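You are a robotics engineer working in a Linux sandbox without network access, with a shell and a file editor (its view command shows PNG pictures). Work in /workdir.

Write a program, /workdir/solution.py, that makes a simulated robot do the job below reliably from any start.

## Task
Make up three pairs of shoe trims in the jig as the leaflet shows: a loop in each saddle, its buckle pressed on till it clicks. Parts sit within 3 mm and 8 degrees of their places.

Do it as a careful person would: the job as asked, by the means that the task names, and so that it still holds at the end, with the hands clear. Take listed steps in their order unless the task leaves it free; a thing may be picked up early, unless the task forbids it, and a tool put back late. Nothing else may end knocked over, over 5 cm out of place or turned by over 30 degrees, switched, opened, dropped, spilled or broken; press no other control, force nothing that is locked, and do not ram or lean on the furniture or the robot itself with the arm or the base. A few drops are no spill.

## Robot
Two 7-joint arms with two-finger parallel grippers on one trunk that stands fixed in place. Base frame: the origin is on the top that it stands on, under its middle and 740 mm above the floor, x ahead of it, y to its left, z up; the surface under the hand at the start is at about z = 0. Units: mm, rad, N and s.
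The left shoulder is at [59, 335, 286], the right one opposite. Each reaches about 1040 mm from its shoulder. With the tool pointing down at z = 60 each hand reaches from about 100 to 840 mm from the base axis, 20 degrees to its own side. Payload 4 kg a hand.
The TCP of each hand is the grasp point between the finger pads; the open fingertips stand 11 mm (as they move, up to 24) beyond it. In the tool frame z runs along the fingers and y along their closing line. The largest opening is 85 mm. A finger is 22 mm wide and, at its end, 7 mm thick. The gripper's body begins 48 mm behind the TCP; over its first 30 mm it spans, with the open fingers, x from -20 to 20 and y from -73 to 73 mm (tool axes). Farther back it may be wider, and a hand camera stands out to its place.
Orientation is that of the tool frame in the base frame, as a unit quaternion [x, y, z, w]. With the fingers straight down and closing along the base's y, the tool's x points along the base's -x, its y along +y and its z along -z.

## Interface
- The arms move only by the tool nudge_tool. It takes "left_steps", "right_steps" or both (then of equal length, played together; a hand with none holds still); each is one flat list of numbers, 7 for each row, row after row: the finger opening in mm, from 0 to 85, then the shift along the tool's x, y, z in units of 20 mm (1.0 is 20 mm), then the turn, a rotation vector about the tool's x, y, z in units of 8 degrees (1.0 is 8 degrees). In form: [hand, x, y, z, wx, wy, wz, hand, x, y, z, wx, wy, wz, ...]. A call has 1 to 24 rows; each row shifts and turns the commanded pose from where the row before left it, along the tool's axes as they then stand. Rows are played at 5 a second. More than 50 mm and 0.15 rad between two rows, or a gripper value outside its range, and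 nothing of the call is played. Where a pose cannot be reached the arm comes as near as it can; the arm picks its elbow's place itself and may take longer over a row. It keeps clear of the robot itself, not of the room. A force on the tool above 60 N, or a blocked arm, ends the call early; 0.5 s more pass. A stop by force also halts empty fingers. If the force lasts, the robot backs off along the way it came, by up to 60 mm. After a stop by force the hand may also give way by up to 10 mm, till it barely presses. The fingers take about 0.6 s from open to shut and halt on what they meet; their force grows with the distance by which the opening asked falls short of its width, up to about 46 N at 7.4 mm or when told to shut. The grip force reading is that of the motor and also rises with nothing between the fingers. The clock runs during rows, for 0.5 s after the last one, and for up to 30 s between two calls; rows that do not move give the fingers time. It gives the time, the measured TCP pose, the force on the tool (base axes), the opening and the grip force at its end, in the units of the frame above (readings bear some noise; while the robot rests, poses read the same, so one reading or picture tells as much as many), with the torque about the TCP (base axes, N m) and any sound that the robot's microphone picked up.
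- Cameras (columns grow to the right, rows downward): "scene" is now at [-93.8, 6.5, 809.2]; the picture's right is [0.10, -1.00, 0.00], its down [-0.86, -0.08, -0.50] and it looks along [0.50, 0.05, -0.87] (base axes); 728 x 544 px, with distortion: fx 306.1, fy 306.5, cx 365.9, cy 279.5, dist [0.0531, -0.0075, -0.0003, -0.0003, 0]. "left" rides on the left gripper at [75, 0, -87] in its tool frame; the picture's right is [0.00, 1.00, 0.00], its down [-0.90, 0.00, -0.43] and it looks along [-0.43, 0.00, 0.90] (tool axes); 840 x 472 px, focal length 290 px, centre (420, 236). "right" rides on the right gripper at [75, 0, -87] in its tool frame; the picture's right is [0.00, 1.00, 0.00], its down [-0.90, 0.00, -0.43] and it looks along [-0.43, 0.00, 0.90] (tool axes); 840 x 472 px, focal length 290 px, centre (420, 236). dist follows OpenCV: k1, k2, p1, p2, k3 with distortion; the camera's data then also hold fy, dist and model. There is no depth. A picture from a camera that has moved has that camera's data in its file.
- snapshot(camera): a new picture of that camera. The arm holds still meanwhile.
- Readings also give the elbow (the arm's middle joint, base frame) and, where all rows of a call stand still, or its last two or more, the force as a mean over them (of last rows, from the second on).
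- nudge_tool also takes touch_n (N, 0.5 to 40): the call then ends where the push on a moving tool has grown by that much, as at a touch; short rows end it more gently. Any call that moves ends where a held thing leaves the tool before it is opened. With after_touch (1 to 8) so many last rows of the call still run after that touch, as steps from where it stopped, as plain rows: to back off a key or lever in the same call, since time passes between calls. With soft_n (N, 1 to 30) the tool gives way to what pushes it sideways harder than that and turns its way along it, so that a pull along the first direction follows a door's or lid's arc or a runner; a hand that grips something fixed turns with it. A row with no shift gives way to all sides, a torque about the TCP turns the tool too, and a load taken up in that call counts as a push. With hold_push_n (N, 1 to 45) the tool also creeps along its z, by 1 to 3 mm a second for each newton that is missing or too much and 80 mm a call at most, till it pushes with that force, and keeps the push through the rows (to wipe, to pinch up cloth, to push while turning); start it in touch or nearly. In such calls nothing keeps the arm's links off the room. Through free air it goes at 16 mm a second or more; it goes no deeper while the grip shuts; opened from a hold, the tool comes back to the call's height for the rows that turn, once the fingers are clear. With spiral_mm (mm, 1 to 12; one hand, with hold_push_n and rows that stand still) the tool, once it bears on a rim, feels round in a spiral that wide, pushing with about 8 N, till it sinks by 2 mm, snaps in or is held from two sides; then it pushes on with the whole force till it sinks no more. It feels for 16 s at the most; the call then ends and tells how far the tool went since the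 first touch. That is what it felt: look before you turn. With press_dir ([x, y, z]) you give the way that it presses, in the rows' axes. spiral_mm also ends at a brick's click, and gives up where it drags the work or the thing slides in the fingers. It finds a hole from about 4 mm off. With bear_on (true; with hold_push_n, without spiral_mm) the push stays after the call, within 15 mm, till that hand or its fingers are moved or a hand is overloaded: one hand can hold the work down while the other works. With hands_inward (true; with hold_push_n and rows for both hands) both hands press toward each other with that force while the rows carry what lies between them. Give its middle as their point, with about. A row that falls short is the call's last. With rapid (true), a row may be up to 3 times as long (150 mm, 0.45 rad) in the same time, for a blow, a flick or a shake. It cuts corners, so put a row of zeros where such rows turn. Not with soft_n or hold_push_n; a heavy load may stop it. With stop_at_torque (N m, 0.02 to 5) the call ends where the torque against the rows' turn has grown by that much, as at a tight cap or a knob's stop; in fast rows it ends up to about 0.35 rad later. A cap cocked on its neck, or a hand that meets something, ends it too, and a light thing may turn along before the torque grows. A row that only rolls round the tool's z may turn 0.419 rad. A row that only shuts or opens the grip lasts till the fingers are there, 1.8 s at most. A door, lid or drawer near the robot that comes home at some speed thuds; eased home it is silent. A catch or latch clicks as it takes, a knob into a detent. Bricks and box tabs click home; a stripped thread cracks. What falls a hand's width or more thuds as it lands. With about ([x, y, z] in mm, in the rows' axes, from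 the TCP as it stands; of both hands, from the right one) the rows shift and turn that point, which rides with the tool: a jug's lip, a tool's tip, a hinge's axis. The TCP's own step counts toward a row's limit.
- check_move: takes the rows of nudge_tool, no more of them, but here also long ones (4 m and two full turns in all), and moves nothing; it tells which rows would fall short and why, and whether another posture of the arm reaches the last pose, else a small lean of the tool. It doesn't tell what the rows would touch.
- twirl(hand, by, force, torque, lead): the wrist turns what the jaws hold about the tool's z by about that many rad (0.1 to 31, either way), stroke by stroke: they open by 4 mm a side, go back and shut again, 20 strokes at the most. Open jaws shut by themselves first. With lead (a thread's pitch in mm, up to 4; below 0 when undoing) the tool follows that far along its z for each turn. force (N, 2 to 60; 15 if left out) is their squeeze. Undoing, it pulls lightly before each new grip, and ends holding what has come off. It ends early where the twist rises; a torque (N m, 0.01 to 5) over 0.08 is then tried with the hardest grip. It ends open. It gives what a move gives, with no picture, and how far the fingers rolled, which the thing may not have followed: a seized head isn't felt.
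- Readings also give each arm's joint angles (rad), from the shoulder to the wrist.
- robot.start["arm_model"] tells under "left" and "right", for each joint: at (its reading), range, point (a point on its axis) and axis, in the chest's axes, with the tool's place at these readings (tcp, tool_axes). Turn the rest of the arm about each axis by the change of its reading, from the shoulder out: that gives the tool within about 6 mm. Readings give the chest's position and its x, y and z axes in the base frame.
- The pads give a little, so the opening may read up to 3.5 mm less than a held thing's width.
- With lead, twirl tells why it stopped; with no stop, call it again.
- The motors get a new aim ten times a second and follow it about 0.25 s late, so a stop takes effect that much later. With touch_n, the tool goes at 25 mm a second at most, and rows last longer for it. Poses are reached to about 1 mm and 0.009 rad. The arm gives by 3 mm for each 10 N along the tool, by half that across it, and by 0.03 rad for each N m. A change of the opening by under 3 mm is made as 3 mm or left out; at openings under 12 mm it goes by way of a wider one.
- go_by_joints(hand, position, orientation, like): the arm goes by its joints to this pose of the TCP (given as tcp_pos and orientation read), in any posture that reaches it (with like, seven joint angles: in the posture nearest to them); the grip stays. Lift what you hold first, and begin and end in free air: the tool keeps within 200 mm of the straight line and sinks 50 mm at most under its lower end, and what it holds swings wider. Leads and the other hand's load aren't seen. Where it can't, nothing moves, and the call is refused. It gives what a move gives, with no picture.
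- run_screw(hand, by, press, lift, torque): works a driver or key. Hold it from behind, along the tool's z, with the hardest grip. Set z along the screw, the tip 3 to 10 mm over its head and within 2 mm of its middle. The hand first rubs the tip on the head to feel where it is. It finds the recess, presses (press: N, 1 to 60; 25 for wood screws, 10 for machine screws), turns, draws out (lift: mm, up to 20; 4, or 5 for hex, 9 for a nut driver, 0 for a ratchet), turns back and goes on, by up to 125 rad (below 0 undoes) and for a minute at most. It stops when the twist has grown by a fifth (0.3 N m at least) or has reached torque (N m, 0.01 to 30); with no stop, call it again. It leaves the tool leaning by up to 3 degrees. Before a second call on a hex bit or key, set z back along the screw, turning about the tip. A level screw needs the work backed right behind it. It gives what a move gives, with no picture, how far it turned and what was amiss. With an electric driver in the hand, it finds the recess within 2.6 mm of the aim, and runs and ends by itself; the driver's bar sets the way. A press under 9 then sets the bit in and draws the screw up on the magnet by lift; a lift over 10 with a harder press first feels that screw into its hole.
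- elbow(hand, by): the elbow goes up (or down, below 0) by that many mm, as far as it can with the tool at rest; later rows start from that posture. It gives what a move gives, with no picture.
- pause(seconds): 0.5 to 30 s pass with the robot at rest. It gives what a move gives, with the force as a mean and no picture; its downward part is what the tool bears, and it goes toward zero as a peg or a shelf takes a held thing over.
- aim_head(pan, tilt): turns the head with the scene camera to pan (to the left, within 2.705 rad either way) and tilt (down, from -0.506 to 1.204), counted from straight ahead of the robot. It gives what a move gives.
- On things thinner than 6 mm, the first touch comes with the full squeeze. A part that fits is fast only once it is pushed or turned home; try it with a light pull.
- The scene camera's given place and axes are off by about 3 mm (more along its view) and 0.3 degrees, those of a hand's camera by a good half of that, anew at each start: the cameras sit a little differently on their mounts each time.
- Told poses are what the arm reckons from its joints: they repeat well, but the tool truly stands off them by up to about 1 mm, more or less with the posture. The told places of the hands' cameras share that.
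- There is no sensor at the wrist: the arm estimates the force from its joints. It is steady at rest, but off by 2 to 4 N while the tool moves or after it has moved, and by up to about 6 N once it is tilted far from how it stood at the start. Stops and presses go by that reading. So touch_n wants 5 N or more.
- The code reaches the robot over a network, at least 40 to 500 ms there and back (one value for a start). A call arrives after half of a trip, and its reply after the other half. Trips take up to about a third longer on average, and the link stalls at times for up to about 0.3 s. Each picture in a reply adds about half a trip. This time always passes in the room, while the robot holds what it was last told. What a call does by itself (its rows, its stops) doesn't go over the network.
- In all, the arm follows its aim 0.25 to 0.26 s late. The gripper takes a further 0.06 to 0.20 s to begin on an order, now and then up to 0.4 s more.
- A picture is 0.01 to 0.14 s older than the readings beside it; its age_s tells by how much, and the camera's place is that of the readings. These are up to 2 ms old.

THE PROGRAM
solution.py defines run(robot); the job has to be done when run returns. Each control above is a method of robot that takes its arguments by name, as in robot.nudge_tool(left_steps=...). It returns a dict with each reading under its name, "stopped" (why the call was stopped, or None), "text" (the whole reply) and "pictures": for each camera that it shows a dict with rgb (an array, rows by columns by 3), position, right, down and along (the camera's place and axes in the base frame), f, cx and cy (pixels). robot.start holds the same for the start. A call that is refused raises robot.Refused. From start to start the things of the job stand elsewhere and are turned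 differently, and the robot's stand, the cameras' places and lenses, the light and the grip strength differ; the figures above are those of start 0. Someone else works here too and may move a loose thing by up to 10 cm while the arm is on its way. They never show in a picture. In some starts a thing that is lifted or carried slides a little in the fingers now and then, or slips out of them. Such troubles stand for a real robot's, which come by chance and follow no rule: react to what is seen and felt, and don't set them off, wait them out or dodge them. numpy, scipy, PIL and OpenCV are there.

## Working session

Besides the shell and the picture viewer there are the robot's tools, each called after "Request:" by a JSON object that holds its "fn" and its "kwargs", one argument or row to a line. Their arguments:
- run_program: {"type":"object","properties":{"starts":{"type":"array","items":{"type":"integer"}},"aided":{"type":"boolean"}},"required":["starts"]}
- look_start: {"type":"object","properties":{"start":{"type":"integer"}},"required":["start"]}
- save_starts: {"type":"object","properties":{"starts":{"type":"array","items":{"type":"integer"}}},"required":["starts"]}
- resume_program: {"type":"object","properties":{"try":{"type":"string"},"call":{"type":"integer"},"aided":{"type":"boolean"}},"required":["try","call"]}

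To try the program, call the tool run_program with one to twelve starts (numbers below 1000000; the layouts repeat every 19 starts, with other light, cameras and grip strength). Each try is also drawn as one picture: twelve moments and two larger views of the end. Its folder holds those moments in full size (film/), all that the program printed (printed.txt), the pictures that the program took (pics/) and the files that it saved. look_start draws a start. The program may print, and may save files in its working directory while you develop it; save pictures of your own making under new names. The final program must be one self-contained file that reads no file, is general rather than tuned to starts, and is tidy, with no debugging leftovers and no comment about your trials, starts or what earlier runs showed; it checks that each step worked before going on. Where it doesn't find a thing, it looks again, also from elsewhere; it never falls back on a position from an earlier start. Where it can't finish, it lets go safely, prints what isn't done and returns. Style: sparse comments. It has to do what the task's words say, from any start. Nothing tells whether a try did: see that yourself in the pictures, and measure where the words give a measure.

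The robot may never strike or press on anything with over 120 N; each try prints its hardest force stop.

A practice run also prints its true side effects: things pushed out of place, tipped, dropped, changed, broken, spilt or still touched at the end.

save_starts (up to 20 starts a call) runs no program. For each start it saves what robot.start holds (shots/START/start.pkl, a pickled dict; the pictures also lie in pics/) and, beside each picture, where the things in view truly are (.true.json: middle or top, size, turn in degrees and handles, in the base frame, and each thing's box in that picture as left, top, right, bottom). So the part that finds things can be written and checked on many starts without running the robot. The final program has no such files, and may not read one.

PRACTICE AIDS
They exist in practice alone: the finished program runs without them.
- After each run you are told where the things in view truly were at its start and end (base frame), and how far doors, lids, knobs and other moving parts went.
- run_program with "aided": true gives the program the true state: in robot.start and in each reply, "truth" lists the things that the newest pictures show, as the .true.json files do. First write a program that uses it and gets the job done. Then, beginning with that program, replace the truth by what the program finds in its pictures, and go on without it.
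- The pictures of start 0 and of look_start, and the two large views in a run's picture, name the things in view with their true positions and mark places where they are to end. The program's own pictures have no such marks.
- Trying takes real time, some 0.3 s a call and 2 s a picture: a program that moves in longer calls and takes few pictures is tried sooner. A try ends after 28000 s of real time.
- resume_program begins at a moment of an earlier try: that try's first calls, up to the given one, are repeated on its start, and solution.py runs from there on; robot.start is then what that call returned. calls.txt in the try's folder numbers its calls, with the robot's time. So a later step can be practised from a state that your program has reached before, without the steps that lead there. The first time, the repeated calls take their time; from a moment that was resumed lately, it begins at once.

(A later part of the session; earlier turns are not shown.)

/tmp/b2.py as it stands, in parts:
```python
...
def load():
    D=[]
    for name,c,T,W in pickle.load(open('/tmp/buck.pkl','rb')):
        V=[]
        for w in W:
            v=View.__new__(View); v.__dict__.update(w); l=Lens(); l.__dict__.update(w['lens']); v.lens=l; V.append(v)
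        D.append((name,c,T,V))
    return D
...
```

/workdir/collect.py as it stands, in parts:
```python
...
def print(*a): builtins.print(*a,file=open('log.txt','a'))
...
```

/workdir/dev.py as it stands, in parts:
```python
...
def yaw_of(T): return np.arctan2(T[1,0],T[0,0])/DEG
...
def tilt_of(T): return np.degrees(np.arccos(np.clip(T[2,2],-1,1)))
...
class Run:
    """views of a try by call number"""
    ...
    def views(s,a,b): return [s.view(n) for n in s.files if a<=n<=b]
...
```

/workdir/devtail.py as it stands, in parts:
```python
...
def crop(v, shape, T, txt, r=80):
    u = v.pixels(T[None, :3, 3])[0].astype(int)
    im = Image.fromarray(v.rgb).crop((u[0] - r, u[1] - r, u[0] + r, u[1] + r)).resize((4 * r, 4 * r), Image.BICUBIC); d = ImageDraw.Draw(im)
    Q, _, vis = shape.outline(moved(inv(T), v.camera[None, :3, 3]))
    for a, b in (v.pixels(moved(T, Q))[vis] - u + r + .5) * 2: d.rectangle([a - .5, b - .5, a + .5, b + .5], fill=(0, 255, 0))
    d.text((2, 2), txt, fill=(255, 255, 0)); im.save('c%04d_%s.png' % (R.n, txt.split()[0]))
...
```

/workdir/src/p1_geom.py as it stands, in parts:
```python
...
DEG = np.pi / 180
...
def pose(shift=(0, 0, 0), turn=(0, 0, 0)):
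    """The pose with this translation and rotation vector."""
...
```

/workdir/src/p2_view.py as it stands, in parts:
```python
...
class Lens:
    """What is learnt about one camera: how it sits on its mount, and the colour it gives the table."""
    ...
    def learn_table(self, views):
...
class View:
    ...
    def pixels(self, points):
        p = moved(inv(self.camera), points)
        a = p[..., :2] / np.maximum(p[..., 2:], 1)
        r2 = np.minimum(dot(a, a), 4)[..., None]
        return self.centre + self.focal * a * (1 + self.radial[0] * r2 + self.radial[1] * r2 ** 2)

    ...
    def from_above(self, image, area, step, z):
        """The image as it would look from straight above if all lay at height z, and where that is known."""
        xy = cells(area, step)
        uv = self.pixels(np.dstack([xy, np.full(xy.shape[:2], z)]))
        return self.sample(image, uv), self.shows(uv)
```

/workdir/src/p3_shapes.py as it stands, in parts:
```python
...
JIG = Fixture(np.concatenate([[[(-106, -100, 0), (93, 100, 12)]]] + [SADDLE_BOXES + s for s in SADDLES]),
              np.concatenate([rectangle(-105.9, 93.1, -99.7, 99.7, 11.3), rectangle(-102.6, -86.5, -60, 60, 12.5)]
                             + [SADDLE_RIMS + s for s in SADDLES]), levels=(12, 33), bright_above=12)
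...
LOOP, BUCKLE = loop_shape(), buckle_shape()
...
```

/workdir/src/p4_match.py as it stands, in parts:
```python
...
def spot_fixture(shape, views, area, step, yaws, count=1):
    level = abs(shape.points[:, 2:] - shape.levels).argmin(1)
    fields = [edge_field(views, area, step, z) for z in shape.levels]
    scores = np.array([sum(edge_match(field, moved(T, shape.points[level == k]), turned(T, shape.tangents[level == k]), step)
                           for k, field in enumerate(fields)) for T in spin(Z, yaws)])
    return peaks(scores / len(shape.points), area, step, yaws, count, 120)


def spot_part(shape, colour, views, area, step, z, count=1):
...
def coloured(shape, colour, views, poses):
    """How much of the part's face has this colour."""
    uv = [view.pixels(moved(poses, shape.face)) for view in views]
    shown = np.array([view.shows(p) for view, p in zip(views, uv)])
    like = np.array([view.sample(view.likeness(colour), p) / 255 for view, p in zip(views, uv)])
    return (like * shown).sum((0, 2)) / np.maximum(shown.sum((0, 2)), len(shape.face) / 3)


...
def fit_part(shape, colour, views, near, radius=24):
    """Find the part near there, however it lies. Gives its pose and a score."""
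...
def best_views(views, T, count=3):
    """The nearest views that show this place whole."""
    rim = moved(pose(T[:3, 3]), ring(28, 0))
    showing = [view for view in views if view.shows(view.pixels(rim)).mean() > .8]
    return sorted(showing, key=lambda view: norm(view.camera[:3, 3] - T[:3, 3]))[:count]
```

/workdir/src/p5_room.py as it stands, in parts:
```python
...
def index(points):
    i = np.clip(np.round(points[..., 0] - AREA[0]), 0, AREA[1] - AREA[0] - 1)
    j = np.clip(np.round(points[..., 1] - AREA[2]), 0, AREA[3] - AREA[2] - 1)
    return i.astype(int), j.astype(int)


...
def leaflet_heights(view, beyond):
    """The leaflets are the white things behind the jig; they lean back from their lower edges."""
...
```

Request:
{"fn": "run_program", "kwargs": {
  "starts": [57,77,59,61,67,63,70],
  "aided": true
}}

```text
start 57: the program ran to its end; ended at 947 s after 478 calls; force stops 0; side effects: none; picture: runs/035_start57/film.png
truly, at the start (base frame, mm): slotted loop middle [364.0, 112.0, 21.0], turned -100.0 degrees; slotted loop middle [374.0, 234.0, 15.0], turned -141.0 degrees; slotted loop middle [222.0, -106.0, 12.0], turned 19.0 degrees; slotted loop middle [368.0, 330.0, 6.0], turned 0.0 degrees; slotted loop middle [274.0, 214.0, 24.0], turned 145.0 degrees; slotted loop middle [265.0, 328.0, 6.0], turned -172.0 degrees; pronged buckle middle [203.0, -307.0, 23.0], turned -12.0 degrees; pronged buckle middle [313.0, -204.0, 23.0], turned -11.0 degrees; pronged buckle middle [224.0, -189.0, 23.0], turned -10.0 degrees; pronged buckle middle [302.0, -263.0, 23.0], turned -9.0 degrees; pronged buckle middle [214.0, -248.0, 23.0], turned -8.0 degrees; pronged buckle middle [292.0, -322.0, 23.0], turned -7.0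 degrees; leaflet middle [562.0, -81.0, 133.0], turned -100.0 degrees; loop rest middle [285.0, 194.0, 9.0], turned -81.0 degrees; gauge peg middle [355.0, 416.0, 45.0], turned -90.0 degrees; wide hole punch middle [305.0, 416.0, 34.0], turned -90.0 degrees
truly, at the end (base frame, mm): slotted loop middle [356.0, 64.0, 32.0], turned 180.0 degrees; slotted loop middle [267.0, 64.0, 32.0], turned -180.0 degrees; slotted loop middle [355.0, 0.0, 32.0], turned 0.0 degrees; slotted loop middle [267.0, 0.0, 32.0], turned 0.0 degrees; slotted loop middle [355.0, -64.0, 32.0], turned 180.0 degrees; slotted loop middle [267.0, -64.0, 32.0], turned 180.0 degrees; pronged buckle middle [356.0, 64.0, 38.0], turned 1.0 degrees; pronged buckle middle [267.0, 64.0, 38.0], turned 0.0 degrees; pronged buckle middle [355.0, 0.0, 38.0], turned 0.0 degrees; pronged buckle middle [267.0, 0.0, 38.0], turned 0.0 degrees; pronged buckle middle [355.0, -64.0, 38.0], turned 1.0 degrees; pronged buckle middle [267.0, -64.0, 38.0], turned 0.0 degrees; fine hole punch middle [305.0, 504.0, 34.0], turned -90.0 degrees; wide hole punch middle [355.0, 504.0, 34.0], turned -90.0 degrees; gauge peg middle [305.0, 460.0, 45.0], turned -90.0 degrees; leather swatch middle [279.0, -650.0, 19.0], turned -90.0 degrees
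All six trims are made up.

start 77: the program ran to its end; ended at 2726 s after 1279 calls; force stops 0; side effects: none; picture: runs/035_start77/film.png
truly, at the start (base frame, mm): slotted loop middle [167.0, 132.0, 6.0], turned 88.0 degrees; slotted loop middle [208.0, 238.0, 9.0], turned 158.0 degrees; slotted loop middle [353.0, 213.0, 12.0], turned 179.0 degrees; slotted loop middle [168.0, 397.0, 6.0], turned -167.0 degrees; slotted loop middle [443.0, 381.0, 6.0], turned -35.0 degrees; slotted loop middle [206.0, 37.0, 18.0], turned -92.0 degrees; pronged buckle middle [157.0, -175.0, 23.0], turned -3.0 degrees; pronged buckle middle [249.0, -57.0, 23.0], turned -2.0 degrees; pronged buckle middle [160.0, -55.0, 23.0], turned -1.0 degrees; pronged buckle middle [248.0, -116.0, 23.0], turned 0.0 degrees; pronged buckle middle [158.0, -115.0, 23.0], turned 1.0 degrees; pronged buckle middle [247.0, -176.0, 23.0], turned 2.0 degrees; leaflet middle [529.0, 34.0, 133.0], turned -91.0 degrees; gauge peg middle [355.0, 516.0, 45.0], turned -90.0 degrees; fine hole punch middle [355.0, 560.0, 34.0], turned -90.0 degrees; wide hole punch middle [305.0, 516.0, 34.0], turned -90.0 degrees
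truly, at the end (base frame, mm): slotted loop middle [355.0, 164.0, 32.0], turned -180.0 degrees; slotted loop middle [267.0, 164.0, 32.0], turned -180.0 degrees; slotted loop middle [267.0, 100.0, 32.0], turned -180.0 degrees; slotted loop middle [355.0, 100.0, 32.0], turned 0.0 degrees; slotted loop middle [267.0, 36.0, 32.0], turned -180.0 degrees; slotted loop middle [355.0, 36.0, 32.0], turned 0.0 degrees; pronged buckle middle [267.0, 164.0, 38.0], turned 0.0 degrees; pronged buckle middle [355.0, 164.0, 38.0], turned 0.0 degrees; pronged buckle middle [355.0, 100.0, 38.0], turned 0.0 degrees; pronged buckle middle [267.0, 100.0, 38.0], turned 0.0 degrees; pronged buckle middle [355.0, 36.0, 38.0], turned -180.0 degrees; pronged buckle middle [431.0, 72.0, 12.0], turned 89.0 degrees; gauge peg middle [305.0, 560.0, 45.0], turned -90.0 degrees; fine hole punch middle [305.0, 604.0, 34.0], turned -90.0 degrees; wide hole punch middle [355.0, 604.0, 34.0], turned -90.0 degrees; fine hole punch middle [355.0, 560.0, 34.0], turned -90.0 degrees
Not done: the gold buckle of the near row.

start 59: the program ran to its end; ended at 1464 s after 793 calls; force stops 0; side effects: none; picture: runs/035_start59/film.png
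truly, at the start (base frame, mm): slotted loop middle [236.0, 313.0, 6.0], turned 64.0 degrees; slotted loop middle [171.0, 153.0, 6.0], turned -87.0 degrees; slotted loop middle [237.0, 128.0, 24.0], turned -92.0 degrees; slotted loop middle [436.0, 47.0, 6.0], turned -63.0 degrees; slotted loop middle [308.0, 288.0, 6.0], turned 94.0 degrees; slotted loop middle [368.0, 152.0, 24.0], turned -18.0 degrees; pronged buckle middle [253.0, -378.0, 23.0], turned 29.0 degrees; pronged buckle middle [268.0, -228.0, 23.0], turned 30.0 degrees; pronged buckle middle [191.0, -275.0, 23.0], turned 31.0 degrees; pronged buckle middle [299.0, -280.0, 23.0], turned 32.0 degrees; pronged buckle middle [222.0, -326.0, 23.0], turned 33.0 degrees; pronged buckle middle [330.0, -331.0, 23.0], turned 34.0 degrees; leaflet middle [603.0, -59.0, 133.0], turned -85.0 degrees; buckle rest middle [261.0, -303.0, 9.0], turned -59.0 degrees; loop rest middle [319.0, 159.0, 9.0], turned -90.0 degrees
truly, at the end (base frame, mm): slotted loop middle [355.0, 14.0, 32.0], turned 0.0 degrees; slotted loop middle [267.0, 14.0, 32.0], turned 0.0 degrees; slotted loop middle [267.0, -50.0, 32.0], turned 180.0 degrees; slotted loop middle [355.0, -50.0, 32.0], turned 0.0 degrees; slotted loop middle [267.0, -114.0, 32.0], turned 0.0 degrees; slotted loop middle [355.0, -114.0, 32.0], turned 0.0 degrees; pronged buckle middle [355.0, 14.0, 38.0], turned 0.0 degrees; pronged buckle middle [267.0, 14.0, 38.0], turned 0.0 degrees; pronged buckle middle [355.0, -50.0, 38.0], turned 1.0 degrees; pronged buckle middle [267.0, -50.0, 38.0], turned 0.0 degrees; pronged buckle middle [237.0, -288.0, 16.0], turned -4.0 degrees; pronged buckle middle [355.0, -114.0, 38.0], turned 0.0 degrees; fine hole punch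 middle [305.0, 454.0, 34.0], turned -90.0 degrees; wide hole punch middle [355.0, 454.0, 34.0], turned -90.0 degrees; leather swatch middle [279.0, -700.0, 19.0], turned -90.0 degrees; leather swatch middle [357.0, -700.0, 19.0], turned -90.0 degrees
Not done: the gold buckle of the near row.

start 61: the program ran to its end; ended at 1703 s after 954 calls; force stops 0; side effects: none; picture: runs/035_start61/film.png
truly, at the start (base frame, mm): slotted loop middle [406.0, 392.0, 15.0], turned -165.0 degrees; slotted loop middle [174.0, 176.0, 12.0], turned 35.0 degrees; slotted loop middle [168.0, -23.0, 6.0], turned 15.0 degrees; slotted loop middle [182.0, 315.0, 13.0], turned 112.0 degrees; slotted loop middle [224.0, 382.0, 16.0], turned -168.0 degrees; slotted loop middle [321.0, 404.0, 16.0], turned -133.0 degrees; pronged buckle middle [337.0, -216.0, 23.0], turned 4.0 degrees; pronged buckle middle [414.0, -88.0, 23.0], turned 5.0 degrees; pronged buckle middle [324.0, -97.0, 23.0], turned 6.0 degrees; pronged buckle middle [420.0, -147.0, 23.0], turned 7.0 degrees; pronged buckle middle [330.0, -157.0, 23.0], turned 8.0 degrees; pronged buckle middle [426.0, -207.0, 23.0], turned 9.0 degrees; leaflet middle [594.0, 214.0, 133.0], turned -91.0 degrees; loop rest middle [291.0, 348.0, 9.0], turned -106.0 degrees; gauge peg middle [355.0, 516.0, 45.0], turned -90.0 degrees; buckle rest middle [375.0, -152.0, 9.0], turned -84.0 degrees
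truly, at the end (base frame, mm): slotted loop middle [356.0, 164.0, 32.0], turned -180.0 degrees; slotted loop middle [267.0, 164.0, 32.0], turned -180.0 degrees; slotted loop middle [356.0, 100.0, 32.0], turned 0.0 degrees; slotted loop middle [267.0, 100.0, 32.0], turned 180.0 degrees; slotted loop middle [355.0, 36.0, 32.0], turned 180.0 degrees; slotted loop middle [267.0, 36.0, 32.0], turned -180.0 degrees; pronged buckle middle [267.0, 164.0, 38.0], turned 0.0 degrees; pronged buckle middle [356.0, 164.0, 38.0], turned 0.0 degrees; pronged buckle middle [356.0, 100.0, 38.0], turned 0.0 degrees; pronged buckle middle [420.0, -147.0, 23.0], turned 7.0 degrees; pronged buckle middle [267.0, 36.0, 38.0], turned 180.0 degrees; pronged buckle middle [355.0, 36.0, 38.0], turned 0.0 degrees; gauge peg middle [305.0, 560.0, 45.0], turned -90.0 degrees; fine hole punch middle [305.0, 604.0, 34.0], turned -90.0 degrees; wide hole punch middle [355.0, 604.0, 34.0], turned -90.0 degrees; fine hole punch middle [355.0, 560.0, 34.0], turned -90.0 degrees
Not done: the silver buckle of the near row.

start 67: the program ran to its end; ended at 1216 s after 635 calls; force stops 0; side effects: none; picture: runs/035_start67/film.png
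truly, at the start (base frame, mm): slotted loop middle [301.0, 282.0, 24.0], turned 26.0 degrees; slotted loop middle [426.0, 207.0, 6.0], turned 72.0 degrees; slotted loop middle [167.0, 367.0, 6.0], turned 29.0 degrees; slotted loop middle [173.0, 119.0, 6.0], turned -98.0 degrees; slotted loop middle [332.0, 366.0, 10.0], turned -179.0 degrees; slotted loop middle [323.0, -68.0, 15.0], turned 84.0 degrees; pronged buckle middle [239.0, -277.0, 23.0], turned 21.0 degrees; pronged buckle middle [274.0, -131.0, 23.0], turned 22.0 degrees; pronged buckle middle [192.0, -167.0, 23.0], turned 23.0 degrees; pronged buckle middle [298.0, -186.0, 23.0], turned 24.0 degrees; pronged buckle middle [216.0, -222.0, 23.0], turned 25.0 degrees; pronged buckle middle [322.0, -241.0, 23.0], turned 26.0 degrees; leaflet middle [580.0, 68.0, 133.0], turned -94.0 degrees; loop rest middle [311.0, 278.0, 9.0], turned -92.0 degrees; buckle rest middle [257.0, -204.0, 9.0], turned -67.0 degrees; gauge peg middle [355.0, 466.0, 45.0], turned -90.0 degrees
truly, at the end (base frame, mm): slotted loop middle [354.0, 114.0, 32.0], turned 0.0 degrees; slotted loop middle [267.0, 114.0, 32.0], turned 0.0 degrees; slotted loop middle [355.0, 50.0, 32.0], turned 0.0 degrees; slotted loop middle [267.0, 50.0, 32.0], turned 0.0 degrees; slotted loop middle [267.0, -14.0, 32.0], turned 180.0 degrees; slotted loop middle [355.0, -14.0, 32.0], turned -180.0 degrees; pronged buckle middle [354.0, 114.0, 38.0], turned 0.0 degrees; pronged buckle middle [267.0, 114.0, 38.0], turned 0.0 degrees; pronged buckle middle [355.0, 50.0, 38.0], turned 0.0 degrees; pronged buckle middle [267.0, 50.0, 38.0], turned 180.0 degrees; pronged buckle middle [267.0, -14.0, 38.0], turned 1.0 degrees; pronged buckle middle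 [355.0, -14.0, 38.0], turned 0.0 degrees; fine hole punch middle [305.0, 554.0, 34.0], turned -90.0 degrees; gauge peg middle [305.0, 510.0, 45.0], turned -90.0 degrees; wide hole punch middle [355.0, 554.0, 34.0], turned -90.0 degrees; fine hole punch middle [355.0, 510.0, 34.0], turned -90.0 degrees
All six trims are made up.

start 63: the program ran to its end; ended at 2609 s after 1113 calls; force stops 0; side effects: none; picture: runs/035_start63/film.png
truly, at the start (base frame, mm): slotted loop middle [308.0, 314.0, 15.0], turned -95.0 degrees; slotted loop middle [391.0, 305.0, 6.0], turned -141.0 degrees; slotted loop middle [425.0, -87.0, 12.0], turned 35.0 degrees; slotted loop middle [197.0, -16.0, 12.0], turned -60.0 degrees; slotted loop middle [268.0, 147.0, 15.0], turned -131.0 degrees; slotted loop middle [428.0, 39.0, 6.0], turned -85.0 degrees; pronged buckle middle [219.0, -303.0, 23.0], turned -18.0 degrees; pronged buckle middle [339.0, -214.0, 23.0], turned -17.0 degrees; pronged buckle middle [253.0, -188.0, 23.0], turned -16.0 degrees; pronged buckle middle [322.0, -271.0, 23.0], turned -15.0 degrees; pronged buckle middle [236.0, -246.0, 23.0], turned -14.0 degrees; pronged buckle middle [305.0, -329.0, 23.0], turned -13.0 degrees; leaflet middle [591.0, -24.0, 133.0], turned -86.0 degrees; buckle rest middle [279.0, -259.0, 9.0], turned -106.0 degrees; leather swatch middle [279.0, -650.0, 19.0], turned -90.0 degrees; leaflet middle [539.0, -855.0, 133.0], turned -90.0 degrees
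truly, at the end (base frame, mm): slotted loop middle [355.0, 64.0, 32.0], turned -180.0 degrees; slotted loop middle [267.0, 64.0, 32.0], turned -180.0 degrees; slotted loop middle [267.0, 0.0, 32.0], turned 0.0 degrees; slotted loop middle [355.0, 0.0, 32.0], turned 0.0 degrees; slotted loop middle [355.0, -64.0, 32.0], turned -180.0 degrees; slotted loop middle [267.0, -64.0, 32.0], turned 0.0 degrees; pronged buckle middle [355.0, 64.0, 38.0], turned 0.0 degrees; pronged buckle middle [267.0, 64.0, 38.0], turned 179.0 degrees; pronged buckle middle [355.0, 0.0, 38.0], turned 1.0 degrees; pronged buckle middle [267.0, 0.0, 38.0], turned 0.0 degrees; pronged buckle middle [267.0, -64.0, 38.0], turned 1.0 degrees; pronged buckle middle [355.0, -64.0, 38.0], turned -1.0 degrees; fine hole punch middle [305.0, 504.0, 34.0], turned -90.0 degrees; wide hole punch middle [355.0, 504.0, 34.0], turned -90.0 degrees; gauge peg middle [305.0, 460.0, 45.0], turned -90.0 degrees; leather swatch middle [279.0, -650.0, 19.0], turned -90.0 degrees
All six trims are made up.

start 70: the program ran to its end; ended at 2480 s after 1321 calls; force stops 1, the hardest at 60 N; side effects: none; picture: runs/035_start70/film.png
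truly, at the start (base frame, mm): slotted loop middle [413.0, -313.0, 13.0], turned -107.0 degrees; slotted loop middle [395.0, -124.0, 6.0], turned 108.0 degrees; slotted loop middle [134.0, -398.0, 6.0], turned 7.0 degrees; slotted loop middle [319.0, -190.0, 13.0], turned -1.0 degrees; slotted loop middle [144.0, -114.0, 6.0], turned -124.0 degrees; slotted loop middle [254.0, -120.0, 16.0], turned 83.0 degrees; pronged buckle middle [161.0, -568.0, 23.0], turned -22.0 degrees; pronged buckle middle [287.0, -486.0, 23.0], turned -21.0 degrees; pronged buckle middle [202.0, -455.0, 23.0], turned -20.0 degrees; pronged buckle middle [266.0, -543.0, 23.0], turned -19.0 degrees; pronged buckle middle [182.0, -512.0, 23.0], turned -18.0 degrees; pronged buckle middle [245.0, -599.0, 23.0], turned -17.0 degrees; leaflet middle [575.0, -254.0, 133.0], turned -86.0 degrees; gauge peg middle [355.0, 116.0, 45.0], turned -90.0 degrees; buckle rest middle [224.0, -527.0, 9.0], turned -110.0 degrees; wide hole punch middle [305.0, 116.0, 34.0], turned -90.0 degrees
truly, at the end (base frame, mm): slotted loop middle [267.0, -236.0, 32.0], turned -180.0 degrees; slotted loop middle [355.0, -236.0, 32.0], turned 0.0 degrees; slotted loop middle [355.0, -300.0, 32.0], turned 0.0 degrees; slotted loop middle [267.0, -300.0, 32.0], turned -180.0 degrees; slotted loop middle [355.0, -364.0, 32.0], turned -180.0 degrees; slotted loop middle [266.0, -364.0, 32.0], turned 0.0 degrees; pronged buckle middle [355.0, -236.0, 38.0], turned 0.0 degrees; pronged buckle middle [267.0, -236.0, 38.0], turned 180.0 degrees; pronged buckle middle [267.0, -300.0, 38.0], turned 0.0 degrees; pronged buckle middle [355.0, -300.0, 38.0], turned 0.0 degrees; pronged buckle middle [278.0, -380.0, 35.0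], turned 53.0 degrees; pronged buckle middle [355.0, -364.0, 38.0], turned 180.0 degrees; buckle rest middle [248.0, -546.0, 9.0], turned -102.0 degrees; leaflet middle [609.0, 390.0, 133.0], turned -90.0 degrees
Not done: the gold buckle of the near row.
```

```bash
cd /workdir; for s in 77 59; do echo == $s; ./cz 035_start$s 0 99999 60 230 | cut -c1-230; done
```

```text
== 77
S 
#39 tanL [165 130 5] y87 t177 i:0.78 t177 e[-1 0 -0]178 p:L w29/44 laid [140 60 6] y-120 t0 
#89 blackL [167 396 6] y13 t1 i:0.91 t0 e[-0 -0 -0]0 p:L w29/24 LEFT F:deliver1467 S 
#128 blackL [260 392 16] y129 t18 i:False S 
#164 blackL [352 212 11] y-1 t152 i:0.74 t151 e[-0 0 -0]153 p:L w66/37 F:put_back1422 laid [352 213 11] y178 t151 
#184 blackL [352 213 11] y178 t151 i:0.74 t147 e[0 -2 -0]149 F:pick1384 
#195 blackL [352 209 12] y0 t147 i:0.82 t148 e[-0 -0 -0]149 F:pick1384 
#206 blackL [351 210 12] y-179 t148 i:0.80 t148 e[-0 -0 -0]149 i:0.76 t147 e[0 -2 -0]149 p:R w66/33 F:put_back1422 laid [352 208 12] y0 t147 
#232 blackL [352 208 12] y0 t147 i:0.75 t144 e[0 -0 0 ]145 F:pick1384 
#243 blackL [355 208 13 ] y0 t144 i:0.80 t144 e[-0 -0 0 ]145 F:pick1384 
#253 blackL [355 208 13 ] y-0 t144 i:0.79 t144 e[-0 -0 -0 ]145 F:pick1384 
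#262 blackL [354 208 13 ] y-0 t144 i:0.82 t144 e[-0 -0 0]145 F:pick1384 
#272 blackL [354 208 13] y0 t144 i:0.81 t144 e[-0 -0 0 ]145 F:pick1384 
#282 blackL [354 208 13 ] y0 t144 i:0.80 t144 e[-0 -0 0 ]145 F:pick1384 
#292 blackL [354 208 13 ] y-179 t144 i:0.82 t144 e[-0 -0 -0 ]145 F:pick1384 
#301 blackL [354 208 13 ] y180 t144 i:0.82 t144 e[-0 -0 0 ]145 F:pick1384 
#311 redL [205 34 18] y88 t0 i:0.88 t1 e[-0 -0 -0]0 p:L w66/7 laid [140 60 6] y180 t0 
#356 tanL [207 237 8 ] y158 t9 i:False 
#388 blackL [354 208 13 ] y-179 t144 i:0.80 t144 e[-0 -0 0]145 F:pick1384 
#397 blackL [354 208 13] y-179 t144 i:0.72 t143 e[0 -2 0]145 p:R w66/36 REF REF REF F:lay_aside1409 laid [360 -140 6] y180 t0 
#450 redL [442 380 6 ] y145 t0 i:0.94 t0 e[-0 0 -0]0 p:L w29/0 insT sitsT* A7 
#486 blackL [296 444 5] y128 t0 i:0.80 t0 e[-0 -0 0 ]0 p:L w29/0 insT sitsT* A6 
#596 goldB [156 -115 22] y-177 t0 i:0.66 t0 e[-0 0 -0]0 LEFT p:L w29/0 S 
#636 goldB [246 -178 22] y-177 t0 i:0.63 t0 e[0 -1 -0]0 p:R w29/6 LEFT F:deliver1467 S sitsT* A4 
#686 goldB [430 70 12] y89 t55 i:0.57 t56 e[-0 0 0]55 SHOVE None 
#695 goldB [162 -91 10] y-168 t0 i:0.62 t0 e[-0 -1 -0]0 F:shove1354 SHOVE  [341 -84 10] 
#746 blackB [161 -176 22] y-3 t0 i:False 
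#828 goldB [430 72 12] y88 t56 i:0.55 t55 e[0 0 0]55 SHOVE None 
#839 goldB [431 72 12] y87 t55 i:0.56 t57 e[0 0 0]55 SHOVE None 
#849 goldB [431 72 12] y88 t57 i:0.59 t56 e[0 -0 0]55 SHOVE None 
#860 goldB [431 71 12] y89 t56 i:0.54 t55 e[0 0 0]55 SHOVE None S sitsT* A1 S sitsT* A1 
#945 goldB [367 31 24] y-0 t0 i:False S sitsT* A1 S sitsT* A1 
#1023 goldB None sitsT* A1 S sitsT* A1 S sitsT* A1 S sitsT* A1 
#1145 goldB None sitsT* A1 S sitsT* A1 S sitsT* A1 S sitsT* A1 
#1267 goldB None sitsT* A1 
END calls 1279 time 2726 real 2444 cpu 272 rss 308
== 59
S 
#165 redL [309 286 5] y93 t0 i:0.93 t0 e[0 -0 -0]0 p:L w29/0 insT sitsT* A6 
#199 blackB [251 -379 22] y29 t0 i:0.65 t0 e[-1 -1 -0]0 i:0.68 t0 e[0 0 -0]0 F:pick1395 
#219 blackB [253 -377 22] y29 t0 i:0.69 t0 e[-0 -0 -1 ]0 F:pick1395 
#233 blackB [252 -378 22 ] y-150 t0 i:0.66 t0 e[0 0 -0]0 SHOVE None F:pick1395 
#248 blackB [253 -377 22] y-151 t0 i:0.62 t0 e[-0 0 -0]0 F:pick1395 
#262 blackB [252 -377 22] y-150 t0 i:0.69 t0 e[0 0 -0]0 i:0.64 t0 e[-0 -1 -0]0 SHOVE None p:R w29/12 insT sitsT pressT 
#341 goldB [223 -325 22] y33 t0 i:0.60 t0 e[0 -0 -0]0 p:L w29/0 CHAOS (([-76, -237, 16 ]), -4, 13) S 
#421 blackB [268 -229 22] y-150 t0 i:0.64 t0 e[0 -1 -0]0 p:R w29/6 laid [400 -220 4] y30 t0 
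#515 goldB [236 -288 16] y176 t12 i:0.56 t12 e[-0 -0 1 ]13 SHOVE None 
#524 goldB [237 -288 17 ] y176 t12 i:0.54 t12 e[0 -0 0]13 SHOVE None 
#533 goldB [237 -288 16] y-3 t12 i:0.56 t12 e[0 0 0]13 SHOVE None 
#542 goldB [237 -287 16] y-4 t12 i:0.54 t12 e[0 -0 0]13 SHOVE None 
#551 goldB [237 -288 16] y-3 t12 i:0.57 t12 e[0 0 0]13 SHOVE None S S 
#610 goldB None sitsT* A1 S S S 
#698 goldB None sitsT* A1 S S S 
#782 goldB None sitsT* A1 
END calls 793 time 1464 real 1569 cpu 155 rss 308
```

```bash
cd /workdir; for s in 61 70; do echo == $s; ./cz 035_start$s 0 99999 60 230 | cut -c1-230; done
```

```text
== 61
S 
#65 blackL [180 315 13] y111 t13 i:0.80 t12 e[0 -0 0]13 p:L w29/39 laid [140 60 6] y120 t0 
#110 redL [322 401 16] y46 t10 i:0.94 t9 e[0 -1 -0]9 p:L w66/10 laid [440 300 6] y60 t0 
#131 redL [220 378 15] y-167 t9 i:0.82 t8 e[-1 0 0]8 p:R w66/4 laid [180 -60 6] y150 t0 
#231 redL [440 300 6] y60 t0 i:0.95 t0 e[0 -1 -0]0 p:L w29/1 insT sitsT* A6 
#337 goldB [329 -157 22] y-171 t0 i:0.58 t0 e[-0 1 -0]0 p:R w29/0 CHAOS (([-21, -230 , 11 ]), 7, 180) S 
#381 goldB [425 -206 22] y-170 t0 i:0.59 t0 e[-0 1 -0]0 p:R w29/12 laid [400 -300 4] y-30 t0 
#404 goldB [288 -127 10] y-172 t180 i:0.51 t180 e[0 1 -0]180 p:R w55/0 laid [180 -60 4] y0 t180 
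#429 goldB [400 -300 4] y-30 t0 i:0.60 t0 e[-0 0 -0]0 p:R w29/0 CHAOS (([83, -397, 5 ]), -51, 0) S 
#510 blackB [337 -215 22] y3 t0 i:0.67 t0 e[-0 0 -0]0 p:R w29/0 insT sitsT pressT S 
#570 silverB [241 595 11] y22 t44 i:False S S 
#625 silverB [238 522 9] y51 t142 i:False S S 
#680 silverB None S 
#706 goldB [178 -58 4] y179 t180 i:0.55 t180 e[0 -0 -0]180 p:L w29/60 laid [140 60 4] y90 t0 
#734 goldB [140 60 4] y90 t0 i:0.58 t0 e[0 -0 -0]0 p:L w29/0 insT sitsT pressT sitsT* A1 S 
#803 silverB [233 593 23] y88 t41 i:False S S 
#859 silverB None sitsT* A1 S 
#890 silverB [235 593 23] y89 t40 i:False S S 
#946 silverB None sitsT* A1 
END calls 954 time 1703 real 1792 cpu 173 rss 308
== 70
S 
#40 tanL [413 -315 13] y72 t10 i:0.84 t11 e[0 -1 0 ]12 p:R w66/10 laid [420 -460 6] y30 t0 
#86 blackL [318 -191 13 ] y179 t34 i:0.78 t33 e[1 -1 0]35 p:R w29/34 CHAOS (([1, 128, 6 ]), 0, 179) S 
#129 blackL [134 -399 6] y-173 t0 i:0.90 t0 e[0 -0 -0]0 p:R w29/36 laid [380 -580 6] y120 t0 
#150 blackL [312 -172 6 ] y-179 t178 i:0.92 t178 e[0 -0 -0]179 p:R w66/1 laid [420 20 6] y-120 t180 
#196 redL [253 -120 15] y82 t5 i:0.93 t6 e[0 -0 -0]6 p:R w66/6 laid [420 -140 6] y120 t0 
#265 blackL [420 20 6] y-120 t180 i:0.75 t178 e[-0 -0 -0]178 p:L w29/52 laid [480 100 6] y-120 t0 
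#288 blackL [480 100 6] y-120 t0 i:0.83 t2 e[0 -1 0]0 F:pick1395 
#305 blackL [478 95 6] y60 t2 i:False S 
#340 blackL [425 34 6 ] y61 t0 i:0.92 t0 e[0 -1 0]0 p:R w29/6 laid [140 60 6] y120 t0 
#389 redL [416 -144 6] y120 t0 i:False 
#397 redL [416 -144 6] y120 t0 i:0.97 t0 e[0 -1 0]0 p:R w29/6 CHAOS (([95, 92, 12 ]), 92, 12) S sitsT* A7 
#450 redL [407 -209 12] y91 t11 i:0.88 t11 e[0 -0 0]12 p:R w29/23 insT sitsT* A6 
#480 blackB [161 -568 22] y157 t0 i:0.56 t0 e[0 -0 -0]0 p:R w29/0 CHAOS (([-159, -307, 5 ]), -25, 0) S 
#525 blackB [291 -482 19] y158 t0 i:0.59 t0 e[0 -0 -0]0 p:R w29/0 CHAOS {} S 
#572 blackB [151 -608 4] y154 t0 i:0.70 F:shove1354 SHOVE  [109 -601 5] 
#623 silverB [202 -458 20] y159 t0 i:0.59 p:R w29/24 laid [420 -460 4] y180 t0 
#643 silverB [251 -562 10] y159 t0 i:0.49 F:shove1354 SHOVE  [351 -598 12] 
#656 silverB [351 -598 12] y158 t0 i:0.33 t6 e[0 -0 0]6 p:R w29/7 60N insT sitsT LEFT pressT 
#697 goldB [280 -615 22] y170 t0 i:False 
#701 goldB [280 -615 22] y170 t0 i:0.62 t0 e[1 -0 -0]0 p:R w29/0 CHAOS (([-29, -316, 23 ]), -5, 0) S 
#781 blackB [362 -542 4] y77 t180 i:0.56 t180 e[1 -0 -0]180 p:R w55/6 laid [460 -540 4] y120 t180 
#807 blackB [460 -540 4] y120 t180 i:0.51 t180 e[0 -0 -0]180 p:R w29/60 laid [440 -660 4] y90 t0 
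#835 blackB [440 -660 4] y90 t0 i:0.64 t0 e[0 -0 -0]0 p:R w29/6 CHAOS (([-37 , 64, 41 ]), -180, 16) S sitsT* A3 
#888 blackB [427 187 33] y89 t162 i:False S sitsT* A3 
#928 blackB [426 174 36] y89 t148 i:False S sitsT* A3 
#1045 goldB [204 -538 22] y168 t0 i:0.59 t0 e[1 -0 -0]0 p:R w29/6 CHAOS (([-37, -63, 41 ]), 1, 16) S sitsT* A1 
#1095 goldB [275 -364 40] y0 t15 i:0.59 t15 e[1 -0 -0]16 p:R w29/19 CHAOS (([-33, -79, 35 ]), 53, 50) S sitsT* A1 
#1151 goldB [278 -380 38] y53 t38 i:0.62 t49 e[0 -0 -0]50 SHOVE None 
#1159 goldB [278 -380 34] y51 t49 i:0.62 t49 e[0 -0 -0]50 SHOVE None 
#1167 goldB [278 -380 34] y52 t49 i:0.61 t49 e[0 -0 -0]50 SHOVE None 
#1175 goldB [278 -380 34] y51 t49 i:0.64 t49 e[0 -0 -0]50 SHOVE None 
#1183 goldB [278 -380 34] y51 t49 i:0.60 t49 e[0 -0 -0]50 SHOVE None 
#1191 goldB [278 -380 34] y51 t49 i:0.63 t49 e[0 -0 -0]50 SHOVE None S sitsT* A1 S sitsT* A1 
#1268 goldB None sitsT* A1 S sitsT* A1 
#1307 goldB [350 164 21] y104 t70 sitsT* A1 
#1313 goldB [350 164 21] y104 t70 sitsT* A1 
END calls 1321 time 2480 real 2402 cpu 289 rss 315
```

```bash
cd /workdir; grep SURVEY runs/035_start61/log.txt | cut -c1-420 | head -8; cat > /tmp/a.py <<'E'
from dev import *
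r=Run('035_start61'); 
T=pose([420,-147,22.6],Z*7*DEG)
im=Image.new('RGB',(1280,640))
for j,(a,b) in enumerate(((1,40),(545,570))):
  V=r.views(a,b); vs=best_views(V,T,4)
  for k,v in enumerate(vs):
    u=v.pixels(T[None,:3,3])[0].astype(int); R=53
    c=Image.fromarray(v.rgb).crop((u[0]-R,u[1]-R,u[0]+R,u[1]+R)).resize((320,320),Image.BICUBIC); ImageDraw.Draw(c).text((2,2),str(v.n)); im.paste(c,(k*320,j*320))
  print([(round(float(s),2),t[:2,3].round().tolist()) for s,t in spot_part(BUCKLE,'silver',V,(20,580,-460,660),2,22,16)])
  t,s=fit_part(BUCKLE,'silver',vs[:3],T); print(s,t[:3,3],yaw_of(t),tilt_of(t),[coloured(BUCKLE,'silver',[v],T[None]) for v in vs])
im.save('/tmp/a.png')
E
python /tmp/a.py
```

```text
#39 t74 SURVEY 2 rests; gold b 0.73 [ 426 -206   23]; black b 0.63 [ 336 -216   23]; red l 0.88 [224 381  15]; black l 0.85 [182 314  14]; gold b 0.58 [ 330 -156   23]; silver b 0.56 [323 -97  23]; black b 0.55 [413 -87  23]; red l 0.76 [321 403  16]; tan l 0.75 [175 177  12]; black l 0.73 [169 -20   9]; tan l 0.72 [406 391  16]; silver b 0.33 [236 592  24]; black b 0.24 [433 563  12]; black l 0.34 [435 591  10]
#381 t670 SURVEY 2 rests; black b 0.63 [ 336 -216   23]; gold b 0.60 [ 426 -206   23]; gold b 0.45 [ 290 -128   11]; black b 0.34 [429 587  36]
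#471 t831 SURVEY 2 rests; gold b 0.56 [ 393 -296    5]; black b 0.55 [ 336 -215   23]; gold b 0.51 [180 -55   1]; black b 0.35 [418 580  26]; black b 0.21 [327 113  19]
#570 t1028 SURVEY 2 rests; gold b 0.53 [180 -59   5]; silver b 0.32 [241 596  12]
#599 t1079 SURVEY 3 rests; gold b 0.54 [179 -59   5]
#625 t1124 SURVEY 2 rests; gold b 0.41 [179 -58   4]; silver b 0.24 [238 523  10]
#654 t1175 SURVEY 3 rests; gold b 0.52 [180 -58   5]
#680 t1213 SURVEY 2 rests; gold b 0.53 [180 -60   5]
[(0.57, [420.0, -146.0]), (0.54, [324.0, -96.0]), (0.37, [238.0, 592.0]), (0.34, [236.0, 524.0]), (0.32, [248.0, 36.0]), (0.3, [286.0, 36.0]), (0.3, [338.0, 32.0]), (0.3, [248.0, 100.0]), (0.3, [248.0, 164.0]), (0.3, [46.0, -298.0]), (0.29, [286.0, 164.0]), (0.29, [372.0, 36.0]), (0.29, [338.0, 100.0]), (0.28, [284.0, 98.0]), (0.28, [336.0, 166.0]), (0.27, [374.0, 98.0])]
0.5235087861035005 [ 419.5  -146.66   22.81] 6.846393115324051 8.537736462515939e-07 [array([0.93]), array([0.93]), array([0.77])]
[(0.58, [418.0, -146.0]), (0.46, [354.0, 100.0]), (0.31, [234.0, 524.0]), (0.31, [236.0, 590.0]), (0.3, [500.0, 34.0]), (0.29, [564.0, 168.0]), (0.28, [508.0, 632.0]), (0.27, [510.0, 382.0]), (0.26, [564.0, 216.0]), (0.26, [520.0, 594.0]), (0.26, [506.0, 258.0]), (0.26, [34.0, 318.0]), (0.26, [566.0, 382.0]), (0.26, [504.0, 178.0]), (0.26, [552.0, 10.0]), (0.23, [512.0, 226.0])]
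0.6297185276419428 [ 418.66 -146.53   23.11] 7.14346376725454 8.537736462515939e-07 [array([0.77]), array([0.88])]
```

View /tmp/a.png

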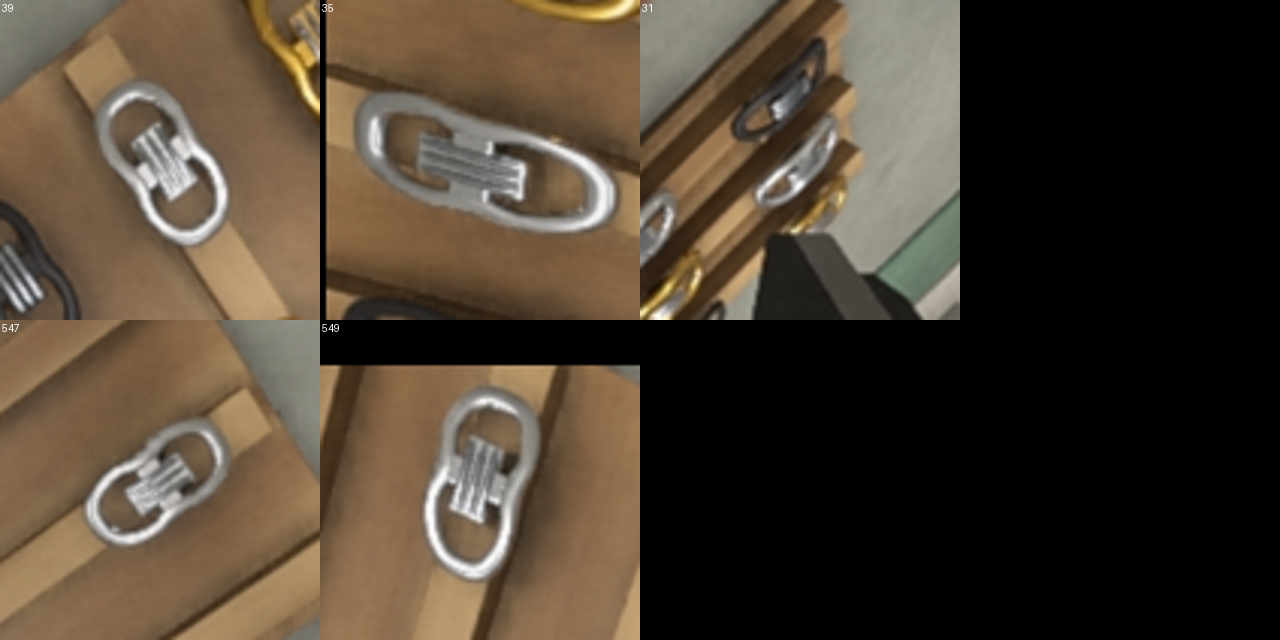

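```bash
cd /workdir; cat > /tmp/a.py <<'E'
from dev import *
def scene(path):
    p=json.load(open(path[:-3]+'json')); p['rgb']=np.array(Image.open(path).convert('RGB')); sc=View(p,Lens()); sc.lens.learn_table([sc]); return sc
ims=[]
for f in sys.argv[1:]:
    sc=scene(glob.glob(f+'/pics/000_scene.png')[0])
    h=leaflet_heights(sc,401); top,kn=sc.from_above(sc.rgb,(200,680,-820,820),1,0)
    top=top.copy(); m=(h[320:]>0).astype('u1'); top[(cv2.dilate(m,None)-m)>0]=(255,0,0); ims.append(cv2.resize(top[::-1,::-1],None,fx=.75,fy=.75,interpolation=cv2.INTER_AREA))
Image.fromarray(np.vstack(ims)).save('/tmp/a.png')
E
python /tmp/a.py runs/035_start61 runs/035_start59 runs/035_start77
```

```text
(no output)
```

View /tmp/a.png

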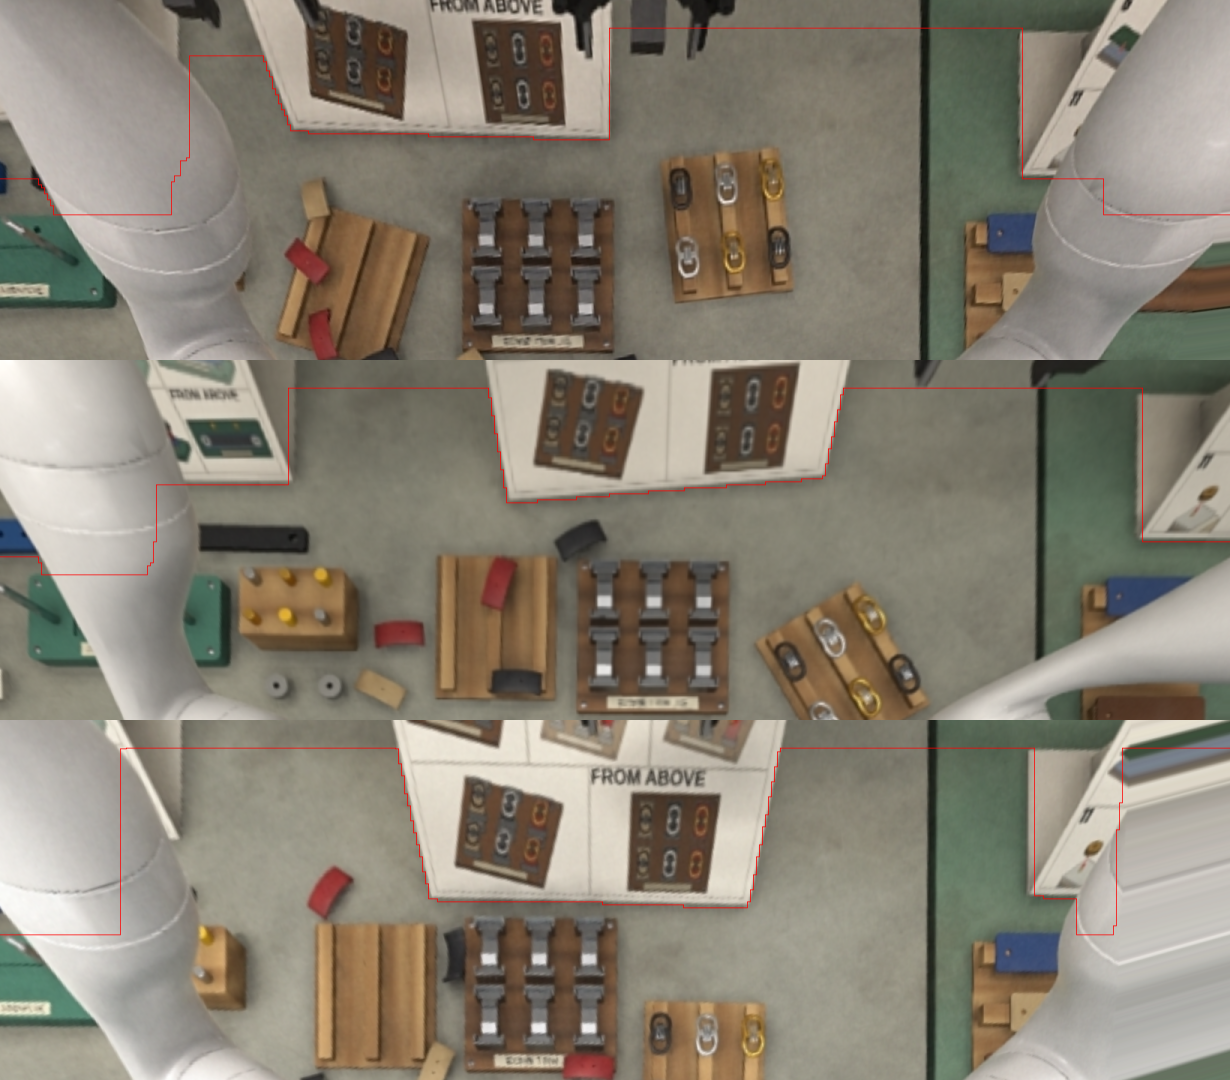

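```bash
cd /workdir; cat > /tmp/a.py <<'E'
from dev import *
def scene(path):
    p=json.load(open(path[:-3]+'json')); p['rgb']=np.array(Image.open(path).convert('RGB')); sc=View(p,Lens()); sc.lens.learn_table([sc]); return sc
sc=scene('runs/035_start61/pics/000_scene.png')
(score, jig), = spot_fixture(JIG, [sc], (60, 600, -650, 650), 2, np.arange(-45, 46, 3) * DEG); print(jig[:3,3])
for b in range(396,408): print(b,leaflet_heights(sc,b)[index(np.array([420,-147]))],end='; ')
E
python /tmp/a.py; echo; ./lg 035_start59 199 300 50 170 | grep -v "held w"; awk '$1>=208 && $1<=220' runs/035_start59/all.txt | cut -c1-150
```

```text
[314. 100.   0.]
396 0.0; 397 0.0; 398 0.0; 399 0.0; 400 0.0; 401 0.0; 402 0.0; 403 0.0; 404 52.8; 405 50.6; 406 48.4; 407 46.2; 
 #199 sits True loop 0 [-0.8 -1. 1.7] y0.2 t0.0 err [-0.2 -2. 1.7] -0.2 tilt 0
 #199 sits True loop 1 [0.3 -0. 0.4] y-0.1 t0.0 err [0.5 -0.9 0.4] -0.5 tilt 0
 #199 sits True loop 2 [-0.1 0.4 1.2] y-0.0 t0.0 err [-0.4 -0.5 1.2] -0.4 tilt 0
 #199 sits True loop 3 [0.4 0. 0. ] y-0.1 t0.0 err [1.1 -0.1 0. ] -0.5 tilt 0
 #199 sits True loop 4 [0.5 -0.5 1.1] y0.3 t0.0 err [0.6 -0.8 1.1] -0.0 tilt 0
 #199 sits True loop 5 [-0.5 0.3 1.3] y-0.2 t0.0 err [-0.9 -0.3 1.3] -0.5 tilt 0
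#199 t362 AUDIT missing [('buckle', 0), ('buckle', 1), ('buckle', 2), ('buckle', 3), ('buckle', 4), ('buckle', 5)]
#199 t362 choose black buckle [251.4 -379.7 22.6] y29.1 t0.0
 #203 inspect right 0.65 [251.8 -379.3 22.5] y28.3 t0.0 err [-1.2 -1.3 -0.5] -0.7 tilt 0
 #210 inspect left 0.68 [253. -377.6 22.2] y29.2 t0.0 err [0. 0.4 -0.8] 0.2 tilt 0
 #217 lower h 8.5 [247.8 -368.3 28.8] y-60.8 t132.0 off [-0.2 -0.1] F [-1.6, -0.8, 1.6]
 #219 FAIL pick 1395 left [247.8 -368.3 28.8] y-60.8 t132.0 at [248.2 -368.1 95.4] w 68.0
 #219 pick False
#219 t405 choose black buckle [253. -377.6 22.2] y29.2 t0.0
 #224 inspect left 0.69 [252.9 -378. 22. ] y-150.5 t0.0 err [-0.1 -0. -1. ] 0.5 tilt 0
 #231 lower h 8.6 [247.7 -368.8 28.6] y119.5 t132.0 off [-0.4 -0.6] F [-1.0, -1.4, 1.3]
 #233 FAIL pick 1395 left [247.7 -368.8 28.6] y119.5 t132.0 at [248.6 -369.3 94.4] w 68.0
 #233 pick False
#233 t436 choose black buckle [252.9 -378. 22. ] y-150.5 t0.0
 #239 inspect left 0.66 [253. -377.8 22.1] y-151.0 t0.0 err [0. 0.2 -0.9] 0.0 tilt 0
 #239 SHOVE None part [253. -377.8 22.1] y-151.0 t0.0
 #246 lower h 5.2 [250.2 -372.7 32.3] y-61.0 t156.0 off [-0.4 -0.2] F [-1.0, -1.8, 1.9]
 #248 FAIL pick 1395 left [250.2 -372.7 32.3] y-61.0 t156.0 at [250.2 -372.2 95.6] w 68.0
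 #248 pick False
#248 t464 choose black buckle [253. -377.8 22.1] y-151.0 t0.0
 #253 inspect left 0.62 [252.8 -377.9 22.2] y-150.9 t0.0 err [-0.2 0.1 -0.8] 0.1 tilt 0
 #260 lower h 5.3 [249.9 -372.8 32.3] y119.1 t156.0 off [-0.2 -0.2] F [-2.1, 0.7, 1.8]
 #262 FAIL pick 1395 left [249.9 -372.8 32.3] y119.1 t156.0 at [250. -372.2 95.7] w 68.0
 #262 pick False
#262 t492 choose black buckle [252.8 -377.9 22.2] y-150.9 t0.0
 #266 inspect left 0.69 [253.1 -377.9 22.6] y-150.6 t0.0 err [0.1 0.1 -0.4] 0.4 tilt 0
 #272 inspect right 0.64 [252.1 -379.1 22.6] y28.6 t0.0 err [-0.9 -1.1 -0.4] -0.4 tilt 0
 #272 SHOVE None part [252.1 -379.1 22.6] y28.6 t0.0
 #278 lower h 0.6 [255.9 -377. 43.8] y28.6 t168.0 off [0.6 -0.2] F [-0.2, 0.0, -0.3]
 #280 pick right w29 lean 12
 #286 lower h 2.5 [358.7 14.2 59.8] y0.7 t168.0 off [0.3 -0.1] F [-0.8, -1.4, 0.2]
 #287  10  3 (right hand): it sank and bears again, or is held from two sides; the commanded pose is now the measured one 
 #287 insert True [0.3 -1.8 -0.2] w 28.8
 #289 deliver True
 #293 sits True buckle 0 [0.4 -0.3 1.3] y0.1 t0.0 err [-1.1 0.3 0.3] -0.2 tilt 0
 #298 lower h -0.5 [354.6 14.6 65.7] y89.7 t180.0 off [0.4 0.4] F [1.8, -0.2, 3.0]
208 go_by l [235.2, -328.4, 127.9] F [0.1, -0.4, -0.4] w 40.0 0.1    
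209 go_by l [252.5, -346.4, 118.7] F [1.4, 0.4, 0.3] w 40.0 0.0    
211 nudge l [252.4, -346.3, 118.5] F [1.5, 0.3, 0.3] w 68.0 0.1 68.2   
212 go_by l [328.3, -276.1, 147.1] F [-0.8, -0.9, 0.3] w 68.0 0.0    
213 go_by l [248.0, -367.8, 95.2] F [-1.5, -2.0, 1.3] w 68.0 0.0    
216 nudge l [247.7, -368.2, 44.9] F [-2.1, -0.8, 1.5] w 68.0 0.0 68.2 {'touch_n': 15}  
217 nudge l [247.6, -368.4, 37.3] F [-1.6, -0.8, 1.6] w 68.0 0.0 68.2 {'touch_n': 6}  stopped in rthe force on the tool changed by as much as was aske
218 nudge l [247.7, -368.4, 37.3] F [-1.9, -0.8, 1.4] w 68.0 0.1 68.2   
219 nudge l [248.2, -368.1, 95.4] F [-1.8, -1.8, -0.2] w 68.0 0.1 68.2   
220 go_by l [224.8, -329.2, 106.7] F [0.3, -0.8, 0.1] w 68.0 0.0    
```

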